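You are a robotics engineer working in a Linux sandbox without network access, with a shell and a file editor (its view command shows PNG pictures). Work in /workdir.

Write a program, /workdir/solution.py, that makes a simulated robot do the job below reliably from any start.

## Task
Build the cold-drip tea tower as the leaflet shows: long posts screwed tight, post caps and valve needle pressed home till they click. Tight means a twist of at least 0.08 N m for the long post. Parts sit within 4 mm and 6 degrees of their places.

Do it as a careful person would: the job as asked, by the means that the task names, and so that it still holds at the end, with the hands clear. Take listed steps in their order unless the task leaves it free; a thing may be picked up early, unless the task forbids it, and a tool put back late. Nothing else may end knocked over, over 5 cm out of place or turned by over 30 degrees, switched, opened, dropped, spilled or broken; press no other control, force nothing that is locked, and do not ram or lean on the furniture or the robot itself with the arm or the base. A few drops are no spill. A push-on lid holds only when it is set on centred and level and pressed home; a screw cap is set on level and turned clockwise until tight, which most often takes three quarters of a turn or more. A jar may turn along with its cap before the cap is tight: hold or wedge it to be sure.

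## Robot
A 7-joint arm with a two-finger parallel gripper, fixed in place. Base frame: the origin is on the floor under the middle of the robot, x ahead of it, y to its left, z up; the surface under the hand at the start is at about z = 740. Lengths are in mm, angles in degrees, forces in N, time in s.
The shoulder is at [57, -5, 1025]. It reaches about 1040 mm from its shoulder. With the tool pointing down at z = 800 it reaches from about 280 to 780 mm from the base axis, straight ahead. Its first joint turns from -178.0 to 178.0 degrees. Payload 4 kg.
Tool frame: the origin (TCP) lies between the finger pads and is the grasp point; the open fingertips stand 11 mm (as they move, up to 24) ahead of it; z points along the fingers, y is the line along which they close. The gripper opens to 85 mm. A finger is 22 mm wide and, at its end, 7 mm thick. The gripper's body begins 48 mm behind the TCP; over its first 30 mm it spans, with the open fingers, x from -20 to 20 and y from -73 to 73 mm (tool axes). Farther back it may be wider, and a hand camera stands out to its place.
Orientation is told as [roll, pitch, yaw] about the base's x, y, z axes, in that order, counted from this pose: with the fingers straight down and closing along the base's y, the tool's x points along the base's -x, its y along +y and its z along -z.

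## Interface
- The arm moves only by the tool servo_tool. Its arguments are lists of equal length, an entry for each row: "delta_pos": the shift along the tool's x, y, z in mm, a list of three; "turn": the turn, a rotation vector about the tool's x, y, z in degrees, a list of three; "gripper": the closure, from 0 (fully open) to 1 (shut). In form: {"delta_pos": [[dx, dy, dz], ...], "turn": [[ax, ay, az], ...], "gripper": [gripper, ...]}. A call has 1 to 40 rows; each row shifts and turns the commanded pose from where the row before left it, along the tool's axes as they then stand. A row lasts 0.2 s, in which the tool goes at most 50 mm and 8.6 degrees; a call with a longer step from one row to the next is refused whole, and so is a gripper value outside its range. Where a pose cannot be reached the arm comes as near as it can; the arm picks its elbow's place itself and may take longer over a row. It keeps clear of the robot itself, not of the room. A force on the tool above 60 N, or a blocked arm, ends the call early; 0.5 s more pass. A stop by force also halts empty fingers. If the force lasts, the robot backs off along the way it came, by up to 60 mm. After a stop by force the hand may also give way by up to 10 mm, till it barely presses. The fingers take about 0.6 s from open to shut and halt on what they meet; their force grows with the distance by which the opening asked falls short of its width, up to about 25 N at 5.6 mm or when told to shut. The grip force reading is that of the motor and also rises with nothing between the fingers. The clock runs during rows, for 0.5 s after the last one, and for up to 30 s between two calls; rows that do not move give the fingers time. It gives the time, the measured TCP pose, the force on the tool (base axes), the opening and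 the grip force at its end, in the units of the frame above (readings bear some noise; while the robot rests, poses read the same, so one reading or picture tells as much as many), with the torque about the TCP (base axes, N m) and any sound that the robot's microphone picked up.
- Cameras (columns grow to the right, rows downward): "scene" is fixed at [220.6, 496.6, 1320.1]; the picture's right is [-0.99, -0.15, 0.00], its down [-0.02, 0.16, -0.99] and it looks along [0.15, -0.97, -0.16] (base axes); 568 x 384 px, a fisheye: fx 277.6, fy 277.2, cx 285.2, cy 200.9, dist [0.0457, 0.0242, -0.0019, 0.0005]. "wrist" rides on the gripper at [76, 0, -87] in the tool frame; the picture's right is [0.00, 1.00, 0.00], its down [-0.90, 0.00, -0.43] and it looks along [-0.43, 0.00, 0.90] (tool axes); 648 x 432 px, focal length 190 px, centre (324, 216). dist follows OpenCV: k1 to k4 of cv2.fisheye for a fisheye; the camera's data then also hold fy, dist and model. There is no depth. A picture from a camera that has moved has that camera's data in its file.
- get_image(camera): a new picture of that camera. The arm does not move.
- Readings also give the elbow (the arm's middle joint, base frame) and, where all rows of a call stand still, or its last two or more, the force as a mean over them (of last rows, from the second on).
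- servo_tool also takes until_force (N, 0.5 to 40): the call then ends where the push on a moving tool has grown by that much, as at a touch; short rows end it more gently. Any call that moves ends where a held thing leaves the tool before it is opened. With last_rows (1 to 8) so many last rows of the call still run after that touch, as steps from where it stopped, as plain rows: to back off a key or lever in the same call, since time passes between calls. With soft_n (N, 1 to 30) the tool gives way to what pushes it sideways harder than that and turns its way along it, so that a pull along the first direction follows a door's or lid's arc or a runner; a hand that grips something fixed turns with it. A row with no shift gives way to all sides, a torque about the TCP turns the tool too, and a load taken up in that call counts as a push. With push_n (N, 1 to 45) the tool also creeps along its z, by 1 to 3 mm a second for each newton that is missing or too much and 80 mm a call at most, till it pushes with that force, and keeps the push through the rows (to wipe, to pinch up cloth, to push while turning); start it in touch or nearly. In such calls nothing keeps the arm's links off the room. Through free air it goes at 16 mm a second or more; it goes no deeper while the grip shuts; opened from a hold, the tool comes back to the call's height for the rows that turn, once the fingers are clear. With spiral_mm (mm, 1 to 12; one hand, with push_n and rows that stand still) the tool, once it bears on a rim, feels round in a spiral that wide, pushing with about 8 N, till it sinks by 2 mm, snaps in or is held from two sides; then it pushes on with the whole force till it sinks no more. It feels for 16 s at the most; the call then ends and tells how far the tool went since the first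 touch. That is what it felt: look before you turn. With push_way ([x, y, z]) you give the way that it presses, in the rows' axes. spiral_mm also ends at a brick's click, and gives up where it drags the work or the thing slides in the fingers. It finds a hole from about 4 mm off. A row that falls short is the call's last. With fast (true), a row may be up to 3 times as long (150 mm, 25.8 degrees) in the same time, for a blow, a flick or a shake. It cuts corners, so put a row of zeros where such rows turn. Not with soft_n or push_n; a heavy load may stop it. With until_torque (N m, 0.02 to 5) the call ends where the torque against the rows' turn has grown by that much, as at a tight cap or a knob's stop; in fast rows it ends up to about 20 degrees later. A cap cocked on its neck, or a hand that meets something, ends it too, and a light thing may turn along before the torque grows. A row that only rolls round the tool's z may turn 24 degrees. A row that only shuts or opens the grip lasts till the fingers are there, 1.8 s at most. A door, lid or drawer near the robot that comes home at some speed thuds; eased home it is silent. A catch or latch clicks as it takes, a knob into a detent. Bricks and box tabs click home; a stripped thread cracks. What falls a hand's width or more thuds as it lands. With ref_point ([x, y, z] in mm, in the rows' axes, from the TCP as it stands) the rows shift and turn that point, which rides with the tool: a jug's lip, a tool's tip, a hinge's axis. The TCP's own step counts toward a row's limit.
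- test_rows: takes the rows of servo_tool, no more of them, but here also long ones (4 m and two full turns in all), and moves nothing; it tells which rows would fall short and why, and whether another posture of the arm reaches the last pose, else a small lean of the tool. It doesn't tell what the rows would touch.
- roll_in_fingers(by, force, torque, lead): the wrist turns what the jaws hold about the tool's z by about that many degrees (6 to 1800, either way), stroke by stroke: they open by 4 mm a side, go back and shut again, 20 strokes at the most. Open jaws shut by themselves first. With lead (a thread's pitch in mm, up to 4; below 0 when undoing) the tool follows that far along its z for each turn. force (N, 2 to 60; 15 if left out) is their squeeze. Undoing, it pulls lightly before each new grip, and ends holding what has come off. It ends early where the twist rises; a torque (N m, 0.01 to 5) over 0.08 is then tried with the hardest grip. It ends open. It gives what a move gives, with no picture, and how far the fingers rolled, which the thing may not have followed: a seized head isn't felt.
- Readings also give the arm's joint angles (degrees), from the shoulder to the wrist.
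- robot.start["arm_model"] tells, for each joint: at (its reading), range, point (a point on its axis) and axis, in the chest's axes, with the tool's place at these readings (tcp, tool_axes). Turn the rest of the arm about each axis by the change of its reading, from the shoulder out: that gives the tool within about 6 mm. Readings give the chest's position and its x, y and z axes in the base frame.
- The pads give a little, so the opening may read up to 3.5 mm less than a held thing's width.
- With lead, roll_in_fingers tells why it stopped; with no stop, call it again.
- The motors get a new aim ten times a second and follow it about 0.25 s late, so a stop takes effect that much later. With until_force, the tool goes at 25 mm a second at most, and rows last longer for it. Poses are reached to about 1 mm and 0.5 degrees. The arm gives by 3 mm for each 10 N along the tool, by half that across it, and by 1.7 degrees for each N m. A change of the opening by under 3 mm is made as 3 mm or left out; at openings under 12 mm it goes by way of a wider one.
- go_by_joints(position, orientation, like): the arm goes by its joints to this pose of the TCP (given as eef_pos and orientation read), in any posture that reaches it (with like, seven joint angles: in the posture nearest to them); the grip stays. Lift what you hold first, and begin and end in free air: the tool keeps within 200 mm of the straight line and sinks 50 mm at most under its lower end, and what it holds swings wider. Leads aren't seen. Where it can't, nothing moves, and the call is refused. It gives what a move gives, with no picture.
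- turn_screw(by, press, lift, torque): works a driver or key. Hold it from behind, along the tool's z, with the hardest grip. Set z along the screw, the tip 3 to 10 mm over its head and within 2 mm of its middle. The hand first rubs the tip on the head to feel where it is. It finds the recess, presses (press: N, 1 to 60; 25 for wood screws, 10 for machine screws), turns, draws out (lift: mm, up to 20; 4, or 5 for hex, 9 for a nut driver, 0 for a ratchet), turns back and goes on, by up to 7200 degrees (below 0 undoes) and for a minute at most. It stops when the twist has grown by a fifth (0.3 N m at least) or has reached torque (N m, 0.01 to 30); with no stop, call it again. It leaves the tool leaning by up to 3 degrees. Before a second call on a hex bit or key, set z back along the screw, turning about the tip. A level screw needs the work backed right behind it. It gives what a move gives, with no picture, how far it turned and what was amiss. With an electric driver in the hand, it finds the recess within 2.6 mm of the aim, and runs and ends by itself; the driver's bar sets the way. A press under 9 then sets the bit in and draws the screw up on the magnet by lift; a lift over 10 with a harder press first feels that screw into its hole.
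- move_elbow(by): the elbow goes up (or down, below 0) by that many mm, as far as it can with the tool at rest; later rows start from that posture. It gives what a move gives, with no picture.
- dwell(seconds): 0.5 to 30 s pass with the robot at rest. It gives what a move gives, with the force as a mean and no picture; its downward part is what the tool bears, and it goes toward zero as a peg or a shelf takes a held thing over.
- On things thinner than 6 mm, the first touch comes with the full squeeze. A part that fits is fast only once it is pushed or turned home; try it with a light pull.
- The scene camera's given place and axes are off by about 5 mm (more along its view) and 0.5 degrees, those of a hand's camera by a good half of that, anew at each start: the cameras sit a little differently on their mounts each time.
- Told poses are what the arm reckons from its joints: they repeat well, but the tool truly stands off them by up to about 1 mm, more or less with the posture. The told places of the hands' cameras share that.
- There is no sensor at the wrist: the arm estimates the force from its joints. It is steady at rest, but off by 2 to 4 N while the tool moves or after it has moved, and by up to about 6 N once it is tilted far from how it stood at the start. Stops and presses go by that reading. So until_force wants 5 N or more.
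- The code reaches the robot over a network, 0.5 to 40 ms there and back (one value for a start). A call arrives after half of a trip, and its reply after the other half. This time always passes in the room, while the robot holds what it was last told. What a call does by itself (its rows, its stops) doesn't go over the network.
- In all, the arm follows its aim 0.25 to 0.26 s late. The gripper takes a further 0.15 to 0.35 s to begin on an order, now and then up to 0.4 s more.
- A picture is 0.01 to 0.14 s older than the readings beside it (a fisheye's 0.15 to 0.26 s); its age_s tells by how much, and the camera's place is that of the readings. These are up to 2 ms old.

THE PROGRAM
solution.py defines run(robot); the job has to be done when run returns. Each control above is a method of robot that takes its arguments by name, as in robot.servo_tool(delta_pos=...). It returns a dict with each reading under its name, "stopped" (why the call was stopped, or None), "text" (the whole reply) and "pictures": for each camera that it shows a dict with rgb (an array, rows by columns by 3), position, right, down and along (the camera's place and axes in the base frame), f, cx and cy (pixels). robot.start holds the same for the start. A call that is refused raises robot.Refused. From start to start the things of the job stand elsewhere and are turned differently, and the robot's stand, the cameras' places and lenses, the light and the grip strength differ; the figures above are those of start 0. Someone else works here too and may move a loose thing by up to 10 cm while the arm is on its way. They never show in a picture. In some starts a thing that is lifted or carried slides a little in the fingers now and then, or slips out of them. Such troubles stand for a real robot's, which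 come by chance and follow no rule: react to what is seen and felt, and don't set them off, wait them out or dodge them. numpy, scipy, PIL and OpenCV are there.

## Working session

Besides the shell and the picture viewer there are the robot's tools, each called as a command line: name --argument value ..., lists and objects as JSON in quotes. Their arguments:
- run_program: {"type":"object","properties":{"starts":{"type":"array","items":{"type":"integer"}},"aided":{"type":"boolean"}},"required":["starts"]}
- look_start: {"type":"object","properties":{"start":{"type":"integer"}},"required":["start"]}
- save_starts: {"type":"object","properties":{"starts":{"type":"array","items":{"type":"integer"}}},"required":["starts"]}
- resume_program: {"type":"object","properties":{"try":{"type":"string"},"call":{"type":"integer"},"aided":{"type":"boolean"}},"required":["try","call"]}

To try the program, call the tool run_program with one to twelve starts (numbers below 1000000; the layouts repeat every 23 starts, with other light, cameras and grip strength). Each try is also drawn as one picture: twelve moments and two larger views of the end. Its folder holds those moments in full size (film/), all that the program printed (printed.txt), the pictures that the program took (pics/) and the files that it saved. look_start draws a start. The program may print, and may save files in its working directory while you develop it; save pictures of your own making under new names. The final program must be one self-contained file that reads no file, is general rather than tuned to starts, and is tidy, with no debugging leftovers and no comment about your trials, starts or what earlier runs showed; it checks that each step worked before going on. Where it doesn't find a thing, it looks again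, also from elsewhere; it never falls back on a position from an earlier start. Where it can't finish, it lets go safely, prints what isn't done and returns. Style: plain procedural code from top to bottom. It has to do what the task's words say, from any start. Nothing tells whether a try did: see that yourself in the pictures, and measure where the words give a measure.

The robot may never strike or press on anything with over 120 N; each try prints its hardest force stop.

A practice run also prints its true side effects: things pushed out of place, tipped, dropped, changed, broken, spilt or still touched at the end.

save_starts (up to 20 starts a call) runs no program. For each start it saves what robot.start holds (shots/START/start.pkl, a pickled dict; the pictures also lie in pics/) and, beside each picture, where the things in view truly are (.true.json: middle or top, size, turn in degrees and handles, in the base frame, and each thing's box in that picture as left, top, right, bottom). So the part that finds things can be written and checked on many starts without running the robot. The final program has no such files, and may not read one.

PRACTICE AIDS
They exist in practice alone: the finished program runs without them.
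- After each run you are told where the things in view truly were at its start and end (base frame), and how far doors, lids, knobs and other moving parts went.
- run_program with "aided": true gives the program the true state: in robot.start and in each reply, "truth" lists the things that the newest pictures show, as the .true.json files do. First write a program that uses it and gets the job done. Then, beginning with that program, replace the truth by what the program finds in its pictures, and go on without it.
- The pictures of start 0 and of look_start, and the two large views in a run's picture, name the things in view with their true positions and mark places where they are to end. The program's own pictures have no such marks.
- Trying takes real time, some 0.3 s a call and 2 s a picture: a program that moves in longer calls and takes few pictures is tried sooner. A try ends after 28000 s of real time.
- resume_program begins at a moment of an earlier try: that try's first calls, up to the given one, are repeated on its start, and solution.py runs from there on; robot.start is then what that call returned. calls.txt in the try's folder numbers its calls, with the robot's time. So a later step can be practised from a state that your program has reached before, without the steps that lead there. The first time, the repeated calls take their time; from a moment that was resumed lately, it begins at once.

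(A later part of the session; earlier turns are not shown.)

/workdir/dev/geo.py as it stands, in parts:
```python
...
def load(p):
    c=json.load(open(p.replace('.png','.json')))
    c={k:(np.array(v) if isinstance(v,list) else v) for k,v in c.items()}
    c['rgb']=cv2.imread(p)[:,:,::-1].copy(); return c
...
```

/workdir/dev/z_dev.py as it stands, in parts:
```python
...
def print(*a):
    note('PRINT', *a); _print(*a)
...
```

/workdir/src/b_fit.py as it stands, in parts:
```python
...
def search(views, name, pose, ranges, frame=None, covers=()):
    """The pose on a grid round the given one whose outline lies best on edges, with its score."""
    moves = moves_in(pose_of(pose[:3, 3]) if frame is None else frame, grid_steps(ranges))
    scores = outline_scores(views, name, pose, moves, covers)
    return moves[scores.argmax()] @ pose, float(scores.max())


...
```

```bash
cd /workdir && sed -n '/STEP 13/,/^\[499\]/p' runs/039_start68/log.txt | cut -c1-200; grep -E "^(48[89]|49[0-9]) " runs/039_start68/moves.txt | cut -c1-200;  grep -A14 -E "STEP (6|8|16|18|19) " runs/039_start71/log.txt | grep -E "STEP|short|seated|bearer" | cut -c1-150
```

```text
[485] STEP 13 cap
[485]   way [ 290.1  -325.92  740.      0.      0.  ] merit 19.97 open 37 tilt 0.0 terms [-54.78 398.96 767.5   -0.22  -0.     0.  ]
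[488]   hover [-0.28  0.5   0.  ] 0.73
[491]   close [ 0.08 -0.17 -0.  ] 0.69 off [-0.02 -0.08 -0.76 -0.09  0.03 -0.07]
[493]   width 18.4
[493]   in hand [ 0.21  0.    0.2   0.   -0.   -0.  ]
[497]   held [ 0.01  0.01 -0.   -0.    0.02  0.  ] 0.39 free [-0.15 -0.05 -4.71  0.   -1.1  -0.  ] 0.97
[497]     SLID
[497]   tower [ 0.58 -0.73  0.37  0.15 -0.02  0.18] 0.9
[497] PRINT Trouble: the hand has no room to set the cap down
[498]   held [ 0.03 -0.03  0.05  0.   -0.04  0.  ] 0.97 free [-0.01 -0.03  0.08  0.   -0.14  0.  ] 0.97
[498] PRINT Trouble: there is no place to put the cap down
[499]   held [-0.02 -0.01  0.01 -0.   -0.04 -0.  ] 0.97 free [-0.02 -0.01 -0.04 -0.   -0.25 -0.  ] 0.97
489 servo_tool 2 1051.0 [290.1, -324.9, 869.4] [0.2, 0.3, 124.8] J [-27.5, 28.2, 37.8, 112.0, -23.1, 47.0, 22.8] E [236.1, -100.0, 1394.0] F [1.2, 1.0, 2.0] 36.7 None []
490 servo_tool 22 1056.0 [289.9, -325.3, 766.5] [0.0, 0.0, 124.9] J [-36.0, 39.9, 27.0, 116.4, -33.8, 31.5, 32.0] E [277.0, -165.0, 1345.9] F [0.0, 0.3, 0.7] 36.7 None []
492 servo_tool 2 1057.0 [290.1, -325.2, 767.7] [0.0, 0.0, 124.9] J [-35.9, 39.7, 27.1, 116.4, -33.7, 31.7, 31.9] E [276.0, -163.9, 1346.9] F [0.2, 1.0, -0.4] 36.7 None []
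493 servo_tool 1 1058.1 [290.1, -325.2, 767.7] [0.0, 0.0, 124.9] J [-35.9, 39.7, 27.1, 116.4, -33.7, 31.7, 31.9] E [276.0, -163.9, 1346.9] F [0.2, 1.0, -0.4] 18.4 None []
494 servo_tool 4 1059.4 [290.1, -325.2, 779.6] [0.0, 0.0, 124.9] J [-34.9, 38.3, 28.5, 116.1, -32.4, 33.4, 30.8] E [272.1, -156.0, 1352.7] F [-0.3, 1.1, -1.8] 18.4 None []
495 servo_tool 6 1061.2 [289.8, -325.2, 878.1] [0.0, 0.0, 124.9] J [-27.4, 27.5, 38.2, 111.1, -22.2, 48.9, 22.3] E [233.1, -97.1, 1395.9] F [1.3, 0.3, -1.8] 18.4 None []
496 servo_tool 25 1066.7 [614.3, -23.6, 1047.9] [-0.1, -0.1, 178.8] J [8.8, 35.7, 24.2, 57.8, -14.0, 89.1, 10.3] E [305.9, 32.0, 1365.1] F [1.7, 1.9, 2.4] 18.4 None []
[177] STEP 6 leaf glass
[197]     short -0.13 [-0.1  -0.15] [0.9, 0.4, 1.2] [0.01, 0.2, 0.06]
[201]   seated [ 0.66 -0.61] 0.77 off seat [ 1.09 -0.43]
[201] STEP 7 filter
[281] STEP 8 spreader
[283]   bearer [0.   0.01] 0.81
[300]     short -0.32 [0.75 0.15] [0.2, -0.5, 0.3] [0.06, 0.07, 0.06]
[304]   bearer [-0.01 -0.05] 0.88
[304]   seated [ 0.7  -0.61] 0.94 off seat [ 1.38 -0.62]
[304] STEP 9 short post
[559] STEP 16 water glass
[579]     short -0.06 [ 0.08 -0.69] [0.2, -1.8, 0.3] [0.27, 0.2, -0.07]
[583]   seated [0.52 0.22] 0.65 off seat [ 1.03 -1.36]
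[583] STEP 17 needle
[609] STEP 18 ice grid
[620]   bearer [-0.02  0.05] 0.78
[626]     short 0.46 [ 0.33 -0.22] [0.0, -1.2, 1.3] [0.34, 0.13, 0.04]
[630]   bearer [0.15 0.09] 0.75
[630]   seated [-0.26 -0.76] 0.83 off seat [ 0.04 -0.89]
[630] STEP 19 lid
[632]   bearer [-0.19  0.04] 0.72
[650]     short 0.3 [-0.07 -0.  ] [1.0, -0.3, 0.3] [0.15, 0.1, 0.0]
[654]   bearer [-0.1  -0.03] 0.77
[654]   seated [ 0.4  -0.31] 0.9 off seat [ 0.26 -0.24]
```

```bash
cd /workdir && grep -E "^(24[6-9]|25[0-9]|27[3-9]|28[0-3]|50[0-9]) " runs/039_start66/moves.txt | cut -c1-170; grep "\[50[0-9]\]" runs/039_start66/log.txt | cut -c1-170; python - <<'E'
import pickle
s=pickle.load(open('/workdir/shots/0/start.pkl','rb'))
print([j['range'] for j in s['arm_model']['joints']] if 'joints' in s['arm_model'] else s['arm_model'])
E
for f in runs/03[3-9]*/moves.txt; do python - $f <<'E'
import sys,re
n=0;first=None
for l in open(sys.argv[1]):
    j=[float(x) for x in re.search(r'J \[([^\]]*)\]',l).group(1).split(',')]
    if j[5]<0:
        n+=1;first=first or l.split()[0]
if n: print(sys.argv[1],n,first)
E
done
```

```text
246 servo_tool 1 665.0 [650.5, 12.5, 770.7] [4.9, -0.6, 32.6] J [12.2, 57.5, 27.8, 71.1, -31.6, 61.4, -126.3] E [410.0, 68.9, 1249.0] F [0.0, -0.9, 2.2] 16.4 None []
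247 servo_tool 4 666.3 [650.4, 12.2, 781.0] [4.8, -0.7, 32.5] J [12.3, 56.6, 28.0, 70.9, -31.3, 62.4, -126.6] E [406.0, 69.0, 1254.0] F [2.2, -0.5, 0.9] 16.4 None []
248 servo_tool 6 668.0 [650.4, 12.5, 878.4] [4.8, -0.7, 32.5] J [12.9, 49.7, 30.4, 65.8, -28.0, 73.7, -129.9] E [376.1, 66.1, 1294.1] F [1.1, 1.5, -0.4] 16.4 None []
249 servo_tool 6 672.4 [646.7, 12.6, 877.9] [-0.2, -37.8, 30.9] J [-18.8, 35.4, -10.8, 107.3, -65.8, 19.9, -77.9] E [287.7, -83.0, 1369.2] F [-0.4, 0.0, 1.9] 16.4 None []
250 servo_tool 1 673.6 [646.7, 12.6, 877.9] [-0.2, -37.8, 30.9] J [-18.8, 35.4, -10.8, 107.3, -65.8, 19.9, -77.8] E [288.0, -83.0, 1367.9] F [-0.3, -0.1, 2.0] 25.6 None [
252 servo_tool 2 674.6 [647.8, 10.2, 870.3] [-0.2, -38.3, 31.8] J [-20.9, 36.9, -12.8, 107.2, -67.5, 19.5, -74.0] E [292.9, -95.0, 1362.0] F [0.9, 0.3, 1.6] 25.6 None []
253 servo_tool 21 679.4 [647.3, 10.0, 772.9] [0.4, -37.6, 31.6] J [-25.8, 50.4, -20.4, 108.2, -104.5, 12.1, -30.0] E [348.1, -146.1, 1295.0] F [1.0, 0.8, 3.2] 25.6 None [
255 servo_tool 1 680.7 [648.1, 9.2, 773.3] [0.4, -37.7, 31.7] J [-26.0, 50.5, -20.6, 108.0, -104.0, 11.9, -30.4] E [348.1, -147.0, 1294.0] F [0.6, -0.1, 1.4] 8.0 None []
256 servo_tool 4 682.1 [647.1, 8.9, 785.3] [0.4, -37.7, 31.7] J [-28.2, 49.6, -23.9, 108.1, -98.4, 9.5, -35.5] E [338.0, -155.9, 1299.0] F [0.0, 0.0, 0.6] 8.0 None []
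257 servo_tool 6 684.0 [646.3, 9.8, 878.3] [0.5, -37.7, 31.6] J [-49.9, 54.5, -64.4, 105.3, -113.2, -23.2, -13.8] E [271.9, -265.1, 1274.0] F [0.8, -0.5, 1.2] 8.0 None []
258 servo_tool 8 686.2 [646.2, 34.7, 908.2] [-8.5, -36.7, 56.0] J [-51.7, 61.3, -77.6, 99.9, -118.0, -36.9, 12.5] E [279.0, -294.0, 1232.1] F [2.0, -1.1, 1.7] 8.0 None []
259 move_elbow 0 688.0 [646.2, 34.9, 909.1] [-9.0, -36.6, 56.6] J [-47.3, 50.1, -61.5, 100.0, -144.5, -25.4, 32.9] E [270.0, -239.9, 1299.0] F [-0.2, 0.5, -1.7] 8.0 None 
274 servo_tool 8 712.3 [613.6, 200.6, 904.8] [-48.4, 7.4, -165.5] J [-21.0, 105.4, -137.3, 72.6, -98.2, -98.1, 147.3] E [433.9, -161.0, 917.0] F [0.8, 0.9, -0.2] 8.0 None
275 move_elbow 0 715.3 [613.2, 201.1, 905.3] [-48.5, 7.4, -165.5] J [-31.8, 74.7, -77.2, 72.1, -155.8, -63.3, 175.0] E [398.0, -222.1, 1141.0] F [0.7, 0.3, 0.7] 8.0 None 
276 servo_tool 8 717.5 [623.7, 166.5, 900.2] [-44.6, -7.0, 170.0] J [-37.6, 74.8, -81.7, 79.5, -144.6, -57.1, 140.3] E [374.0, -254.9, 1141.0] F [-0.1, 0.3, 0.9] 8.0 None
277 move_elbow 0 719.4 [623.7, 166.8, 900.3] [-44.7, -7.2, 170.0] J [-33.2, 61.8, -58.7, 79.6, -175.0, -51.2, 161.8] E [363.1, -209.0, 1229.0] F [-1.3, 0.4, 0.2] 8.0 None
278 servo_tool 8 721.6 [633.4, 131.3, 896.7] [-37.6, -19.2, 143.0] J [-40.1, 64.3, -69.2, 85.4, -155.1, -45.4, 119.7] E [341.9, -249.9, 1213.0] F [-0.3, 0.3, 0.6] 8.0 Non
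279 move_elbow 0 723.1 [633.5, 131.5, 897.0] [-37.6, -19.1, 143.0] J [-36.0, 56.8, -55.5, 85.6, -175.2, -42.8, 135.0] E [338.1, -211.9, 1259.9] F [-0.3, -1.0, 1.7] 8.0 No
280 servo_tool 8 725.2 [639.8, 96.6, 891.7] [-28.0, -28.3, 112.4] J [-42.3, 58.3, -63.5, 91.5, -156.2, -36.1, 91.9] E [316.0, -246.1, 1251.0] F [-0.3, 2.4, 0.6] 8.0 None 
281 servo_tool 8 727.4 [645.4, 61.0, 888.6] [-18.1, -34.0, 80.9] J [-44.5, 53.7, -59.9, 97.6, -151.7, -26.8, 60.6] E [293.1, -242.0, 1278.0] F [1.6, 1.2, 1.0] 8.0 None []
282 servo_tool 8 729.5 [647.6, 25.4, 884.4] [-5.5, -36.7, 46.0] J [-42.9, 46.8, -51.2, 103.1, -151.6, -17.0, 29.9] E [277.1, -211.9, 1316.0] F [-0.3, 1.2, 2.3] 8.0 None [
283 servo_tool 8 731.6 [647.0, 10.3, 792.1] [0.2, -38.1, 30.9] J [-34.8, 51.9, -34.9, 108.6, -147.2, 2.2, 16.1] E [326.0, -193.0, 1286.9] F [-0.1, -0.1, 0.5] 8.0 None []
500 servo_tool 2 1059.0 [488.9, 87.3, 1035.6] [-0.7, 0.1, -149.7] J [-32.1, 41.2, -82.2, 84.4, -139.9, -88.9, 161.9] E [285.1, -154.1, 1345.9] F [1.9, 0.1, 1.8] 62.8 None
502 servo_tool 12 1062.7 [292.0, 5.7, 876.6] [0.0, -9.7, 174.8] J [-54.2, 36.7, -78.0, 128.6, -142.9, -58.8, 126.8] E [195.9, -206.0, 1365.9] F [-0.2, 1.0, 2.2] 62.8 None
503 servo_tool 1 1063.8 [292.0, 5.7, 876.6] [0.0, -9.7, 174.8] J [-54.3, 36.7, -78.1, 128.6, -142.9, -58.8, 126.8] E [194.9, -205.8, 1366.0] F [-0.5, 1.0, 2.4] 36.8 None 
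505 servo_tool 2 1064.9 [290.6, 5.3, 869.5] [0.2, -10.0, 175.1] J [-52.9, 37.4, -76.7, 129.2, -141.8, -58.0, 126.0] E [203.0, -206.1, 1362.8] F [0.3, 0.1, 1.6] 36.8 None 
506 servo_tool 22 1069.9 [292.1, 5.3, 769.3] [0.2, -10.1, 175.1] J [-38.7, 48.2, -56.7, 135.1, -120.7, -43.2, 110.2] E [297.1, -200.0, 1308.9] F [1.1, 0.4, 3.6] 36.8 None
508 servo_tool 2 1070.8 [291.5, 4.5, 769.4] [0.3, -10.0, 175.1] J [-38.8, 48.1, -56.6, 135.3, -120.6, -43.1, 110.1] E [296.0, -200.9, 1310.3] F [1.1, 0.8, 3.4] 36.8 None 
509 servo_tool 1 1072.0 [290.8, 4.7, 769.3] [0.3, -10.0, 175.1] J [-38.8, 48.0, -56.6, 135.4, -120.5, -43.0, 109.9] E [296.0, -200.0, 1309.9] F [1.5, -0.1, 1.1] 18.9 None
[501]   tower [-0.64  0.05 -1.52  0.07 -0.08  0.01] 0.66
[501]   tower [ 0.42 -0.03  0.63  0.04  0.05 -0.03] 0.64
[501]   seated [0.21 0.69] 0.88 off seat [-0.04  0.54]
[501] STEP 13 cap
[501]   way [289.79   6.17 740.     0.    -0.  ] merit 14.16 open 37 tilt 10.0 terms [  1.49 231.66 769.04  -6.49   1.13   9.94]
[504]   hover [-0.13 -0.52 -0.  ] 1.0
[507]   close [-0.37  0.02  0.  ] 0.91 off [-1.1   0.38  0.83  0.19  0.06  0.09]
[509]   width 18.9
[509]   in hand [ 0.25 -0.    0.22  0.   -0.    0.  ]
{'at': [-30.8, 25.88, 12.74, 84.76, -6.03, 70.06, -135.73], 'range': [[-175.0, 175.0], [-126.0, 126.0], [-175.0, 175.0], [2.0, 145.0], [-175.0, 175.0], [-117.0, 117.0], [-175.0, 175.0]], 'point': [[60.0, 0.0, -128.4], [57.2, -4.6, 0.0], [132.9, -57.1, 189.3], [216.0, -99.4, 378.0], [360.4, -231.6, 306.1], [431.8, -301.0, 269.9], [432.1, -300.5, 102.5]], 'axis': [[0.0, 0.0, 1.0], [0.5121, 0.859, 0.0], [-0.3749, 0.2235, -0.8997], [0.6699, 0.7362, -0.0963], [-0.6724, 0.6565, 0.3417], [0.6992, 0.7149, 0.0025], [-0.0012, -0.0023, 1.0]], 'slides': [False, False, False, False, False, False, False], 'tcp': [432.3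, -300.2, -39.6], 'tool_axes': [[-1.0, 0.0018, -0.0012], [0.0017, 1.0, 0.0023], [0.0012, 0.0023, -1.0]]}
runs/035_start79/moves.txt 5 657
runs/039_start66/moves.txt 207 257
runs/039_start71/moves.txt 4 403
```

```bash
cd /workdir && cat > dev/ends.py <<'E'
# final true offsets from the base's axis
import sys,glob,pickle,numpy as np
np.set_printoptions(precision=1,suppress=True,linewidth=200)
cols=['glass carafe','carafe funnel','shelf ring','short leaf glass','stemmed leaf filter','drip spreader','shelf ring2','tall water glass','copper valve needle','ice grid','wooden lid']
print(' '*12,[c.split()[-1][:6] for c in cols])
for pre in sys.argv[1:]:
  for f in sorted(glob.glob(f'/workdir/runs/{pre}*/truth.pkl')):
    T=pickle.load(open(f,'rb'));last={}
    for c,t in T:
        b=[x for x in t if x['name']=='tower base']
        if b: base=np.array(b[0]['centre'][:2])
        for x in t:
            d=np.array(x['centre'][:2])-base
            if np.linalg.norm(d)<8: last[x['name']+('2' if x['name']=='shelf ring' and x['centre'][2]>950 else '')]=(d,x['tilt'])
    if 'drip spreader' in last: print(f.split('/')[-2],' '.join('%5.1f/%-2d'%(np.linalg.norm(last[c][0]),last[c][1]) if c in last else '    -   ' for c in cols))
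E
python dev/ends.py 030 031 032 033 034 035 039; grep -h -B1 SLID runs/0[23]*/log.txt | grep held | awk '{gsub(/[\[\]]/," "); if ($17-$9>0.25) print $11,$12,$13,$15,"|",$9,$17}' | sort -k3 -n | awk '{printf "%s;  ", $0} NR%4==0{print ""}'
```

```text
             ['carafe', 'funnel', 'ring', 'glass', 'filter', 'spread', 'ring2', 'glass', 'needle', 'grid', 'lid']
031_start51   1.0/0    1.4/0    0.0/0    0.0/0    1.0/0    1.0/0    1.0/0      -        -        -        -   
031_start53   0.0/0    0.0/0    1.0/0    1.4/0    1.4/0    1.0/0    6.1/12     -        -        -        -   
031_start54   1.4/0    1.4/0    0.0/0    1.4/0    1.4/0    2.2/0    7.1/13     -        -        -        -   
031_start61   1.0/0    1.0/0    1.0/0    2.0/0    2.2/0    3.2/0    4.5/13     -        -        -        -   
031_start62   1.0/0    2.2/0    0.0/0    0.0/0    0.0/0    1.0/0    6.3/13     -        -        -        -   
032_start51   1.0/0    1.0/0    0.0/0    1.0/0    2.2/0    2.0/0    0.0/0    1.0/0      -        -        -   
032_start54   1.0/0    1.4/0    1.0/0    0.0/0    1.4/0    1.0/0    0.0/0    1.4/0      -      1.0/0    1.4/0 
032_start63   1.0/0    1.0/0    1.4/0    1.4/0    2.2/0    2.0/0    0.0/0    1.0/0      -      2.2/0    1.0/0 
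032_start64   0.0/0    0.0/0    0.0/0    1.4/0    2.2/0    2.2/0    0.0/0    1.0/0      -      2.0/0    1.0/0 
033_start69   2.0/0    2.0/0    1.4/0    1.4/0    1.4/0    1.4/0    1.0/0    1.0/0      -      0.0/0    1.0/0 
033_start71   2.0/0    3.0/0    1.4/0    2.2/0    2.2/0    2.8/0    1.4/0    1.4/0      -        -        -   
033_start87   1.0/0    1.0/0    0.0/0    0.0/0    1.0/0    1.0/0    0.0/0    1.0/0      -        -        -   
034_start73   1.0/0    1.0/0    1.0/0    3.2/0    3.2/0    2.2/0      -        -        -        -        -   
034_start74   0.0/0    1.0/0    0.0/0    1.0/0    1.4/0    1.0/0    1.0/0      -        -        -        -   
034_start75   0.0/0    1.0/0    0.0/0    1.0/0    1.0/0    1.0/0    0.0/0      -        -        -        -   
034_start76   1.0/0    1.4/0    1.0/0    2.0/0    3.2/0    3.2/0    1.0/0      -        -        -        -   
035_start79   1.0/0    1.0/0    0.0/0    1.4/0    1.0/0    1.0/0    1.0/0    1.4/0      -        -        -   
035_start82   1.4/0    2.0/0    1.0/0    2.2/0    2.8/0    2.2/0    7.2/13   1.0/0      -        -        -   
035_start84   1.4/0    2.0/0    1.0/0    2.0/0    2.0/0    3.0/0    0.0/0    2.2/0      -      2.2/0    2.2/0 
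039_start66   1.0/0    1.0/0    1.4/0    1.4/0    2.8/0    2.2/0    1.0/0      -        -        -        -   
039_start67   1.0/0    1.4/0    0.0/0    0.0/0    0.0/0    0.0/0    1.0/0    1.0/0      -      1.0/0    1.4/0 
039_start68   0.0/0    1.0/0    0.0/0    0.0/0    1.4/0    1.0/0    0.0/0      -        -        -        -   
039_start71   0.0/0    1.4/0    1.4/0    2.2/0    3.6/0    4.5/0    1.0/0    2.0/0      -      3.0/0    2.2/0 
039_start74   1.4/0    1.0/0    0.0/0    0.0/0    0.0/0    0.0/0    1.0/0    1.0/0      -      1.0/0    1.4/0 
-0.15 -0.05 -4.71 -1.1 | 0.39 0.97;  -0.1 -0.4 -2.71 1.7 | 0.42 0.88;  -0.12 -0.02 -1.01 7.52 | 0.32 0.93;  0.04 0. -0.78 7.79 | 0.35 0.94;  
-0.02 -0.01 -0.75 7.5 | 0.37 0.91;  0.21 -0. -0.58 7.61 | 0.35 0.91;  -0.2 0.02 -0.32 -7.6 | 0.37 0.91;  -0.01 -0.04 -0.11 -5.39 | 0.39 0.88;  
3.34 0.21 1.47 -10.64 | 0.48 0.83;  -0.42 0.19 3.84 -0.08 | 0.34 0.95;  -3.38 0.17 3.86 -0.32 | 0.35 0.62;  0.8 -0.06 3.88 -0.73 | 0.3 0.88;  
-0.3 0.02 4.36 -0.29 | 0.43 0.88;  -0.31 0.12 4.76 -0.11 | 0.34 0.96;  0.11 -0.02 4.78 0.82 | 0.09 0.54;  -0.05 0.09 5.54 0.13 | 0.29 0.92;  
3.96 0.08 6.06 -1.93 | 0.33 0.66;  0.53 0.12 6.82 -0.43 | 0.28 0.9;  -1.49 0.16 13.18 -5.6 | 0.34 0.63;  
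```

```bash
cd /workdir; wc -l src/*.py dev/*.py; cat src/a_head.py; cat dev/build.py
```

```text
   118 src/a_head.py
   276 src/b_fit.py
   339 src/c_move.py
   315 src/d_find.py
   160 src/d_more.py
   165 src/e_look.py
   128 src/f_plan.py
   320 src/g_work.py
   242 src/h_run.py
     9 dev/J.py
    19 dev/L.py
    16 dev/build.py
    11 dev/crop.py
    25 dev/e1.py
    15 dev/ends.py
    41 dev/exp.py
    24 dev/fall.py
    17 dev/geo.py
    17 dev/hand.py
    12 dev/held.py
    17 dev/kin.py
    16 dev/leaf.py
    93 dev/lib0.py
     6 dev/m1.py
    16 dev/m2.py
     6 dev/m3.py
    65 dev/meas.py
    23 dev/mkheld.py
    11 dev/mont.py
    12 dev/o1.py
    12 dev/o2.py
   111 dev/off.py
    23 dev/p1.py
    10 dev/p2.py
    17 dev/plan.py
    15 dev/q.py
    57 dev/q2.py
    14 dev/s1.py
    29 dev/s2.py
    40 dev/s3.py
    16 dev/s4.py
    22 dev/s5.py
     9 dev/s6.py
    10 dev/sub.py
    19 dev/t1.py
    11 dev/t2.py
    19 dev/t3.py
    13 dev/top.py
     6 dev/tr.py
    28 dev/x_needle.py
    73 dev/z_dev.py
  3088 total
"""Builds the cold-drip tea tower in the order of its leaflet.

Every part is known as a stack of round segments. The program finds the parts by colour and
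outline in the wrist camera's pictures, measures each held part and its seat in the same picture,
lowers it under a force guard and looks at the result. Lengths are in mm, angles in degrees.
A pose is a 4 x 4 matrix; a part's origin is the middle of its foot and its z is its axis.
"""
import itertools
from functools import cache
from types import SimpleNamespace

import cv2
import numpy as np
from scipy.spatial.transform import Rotation

TABLE = 740.0
RACK_FLOOR, RACK_TOP, HOLDER_FLOOR = TABLE + 6, TABLE + 30, TABLE + 8
UP = np.array([0.0, 0.0, 1.0])
POST_CIRCLE = 66.0
POST_PLACES = [(POST_CIRCLE * np.cos(a), POST_CIRCLE * np.sin(a)) for a in np.radians([90, 210, 330])]


def segment(z0, z1, r0, r1=None, bore=0.0, at=(0.0, 0.0)):
    """A round piece from height z0 (radius r0) to z1 (radius r1); without a radius it is a hole."""
    return SimpleNamespace(z0=z0, z1=z1, r0=r0, r1=r0 if r1 is None else r1, bore=bore, at=np.array(at))


def post(shoulder, top):
    return [segment(0, shoulder, 7.94), segment(shoulder, top - 2.3, 3.95), segment(top - 2.3, top, 3.95, 2.5)]


def plug(spigot, radius, bore):
    return [segment(0, 7.2, spigot), segment(7.2, 15.9, radius), segment(15.9, 17, radius, radius - 1, bore)]


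SHAPES = {
    'base': [segment(3, 23.3, 94.5), segment(24, 29, 43, bore=39.9), segment(24, 24, 0, bore=39.9)]
            + [segment(24, 34.7, 2.7, at=place) for place in POST_PLACES],
    'ring': [segment(0, 15, 80, bore=26), segment(0, 0, 0, bore=26)]
            + [segment(0, 15, 0, bore=4.4, at=place) for place in POST_PLACES],
    'long post': post(134, 162),
    'short post': post(66, 91),
    'needle': [segment(0, 4, 2.3, 3.95), segment(4, 116, 3.95), segment(116, 118, 3.95, 2.9)],
    'carafe': [segment(0, 31, 38), segment(31, 56, 38, 24), segment(56, 78, 24, bore=20.4)],
    'leaf glass': [segment(0, 9.5, 6.8), segment(9.5, 54, 24.8), segment(54, 72, 29.7, bore=21.5)],
    'water glass': [segment(0, 9.5, 6.8), segment(9.5, 40, 24.8), segment(40, 94, 29.7, bore=26)],
    'funnel': [segment(0, 7.2, 19.4), segment(7.2, 16.7, 26.85), segment(7.7, 7.7, 0, bore=4.8)],
    'spreader': plug(20.5, 28.6, 8.8),
    'lid': plug(24.8, 30.05, 8.35),
    'filter': [segment(0, 4, 18.5, 20.7), segment(4, 72, 3.9), segment(72, 74, 3.9, 2.5)],
    'ice grid': [segment(0, 4, 23, 25.1), segment(4, 64.7, 7.4), segment(64.7, 66, 7.4, 6.5, bore=4.4)],
    'cap': [segment(0, 12, 9.5), segment(12, 15.5, 9.5, 8.6), segment(15.5, 18.5, 8.6, 6.4), segment(18.5, 20.5, 6.4, 3)],
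}
SHAPES['base marks'] = SHAPES['base'][3:]
SHAPES['ring marks'] = [segment(15, 15, 0, bore=4.4, at=place) for place in POST_PLACES]
RACKED = ('long post', 'short post', 'needle')
DISCS = ('funnel', 'spreader', 'lid')
SPOUTED = ('leaf glass', 'water glass')
GLASSES = ('carafe', *SPOUTED)
SNUG = ('long post', 'short post', 'ring', 'cap')

state = SimpleNamespace()


# ---------------------------------------------------------------- geometry

def pose_of(position=(0, 0, 0), rotation=np.eye(3)):
    pose = np.eye(4)
    pose[:3, :3], pose[:3, 3] = rotation, position
    return pose


def turn_by(vector):
    return Rotation.from_rotvec(np.asarray(vector, float), degrees=True).as_matrix()


def turn_of(rotation):
    return Rotation.from_matrix(rotation).as_rotvec(degrees=True)


def standing(x, y, z=TABLE, yaw=0.0):
    return pose_of((x, y, z), turn_by([0, 0, yaw]))


def carried(pose, points):
    return np.asarray(points, float) @ pose[:3, :3].T + pose[:3, 3]


def shifted(pose, shift):
    return pose_of(shift) @ pose


def nudged(pose, step, frame):
    """The pose moved by step: a shift along the frame's axes and a turn about them."""
    return frame @ pose_of(step[:3], turn_by(step[3:])) @ np.linalg.inv(frame) @ pose


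def unit(vectors):
    return vectors / (np.linalg.norm(vectors, axis=-1, keepdims=True) + 1e-12)


def lean_of(pose):
    return np.degrees(np.arccos(np.clip(pose[2, 2], -1, 1)))


def yaw_of(pose):
    return np.degrees(np.arctan2(pose[1, 0], pose[0, 0]))


def wrapped(angle, period=360.0):
    return (angle + period / 2) % period - period / 2


def finger_reach(opening):
    """How far the fingertips stand ahead of the TCP."""
    return min(24.5, np.sqrt(57.15 ** 2 - (opening / 2 - 5.2) ** 2) - 32.3)


# build.py [dev|final] [run step]
import sys,glob,pickle,zlib,base64,re
src=''.join(open(f).read() for f in sorted(glob.glob('/workdir/src/*.py')))
if sys.argv[1]=='dev':
    dev=open('/workdir/dev/z_dev.py').read()
    if len(sys.argv)>2:
        b=open(glob.glob(f'/workdir/runs/{sys.argv[2]}*/ck_{int(sys.argv[3]):02d}.pkl')[0],'rb').read()
        dev=dev.replace('RESUME = None','RESUME = %r'%base64.b64encode(zlib.compress(b)).decode());print('resume at call',pickle.loads(b)[0])
    import os
    if os.environ.get('DROP'): dev=dev.replace('DROP_STEPS = 0.0, 0, None','DROP_STEPS = '+os.environ['DROP'])
    src+=dev
else:
    src=src.replace("    if not restore():  # dev\n            straighten_arm()\n            survey()","    straighten_arm()\n        survey()")
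    src=''.join(l for l in src.splitlines(True) if not l.rstrip().endswith('# dev') and not l.lstrip().startswith('note('))
compile(src,'solution.py','exec')
open('/workdir/solution.py','w').write(src)
```

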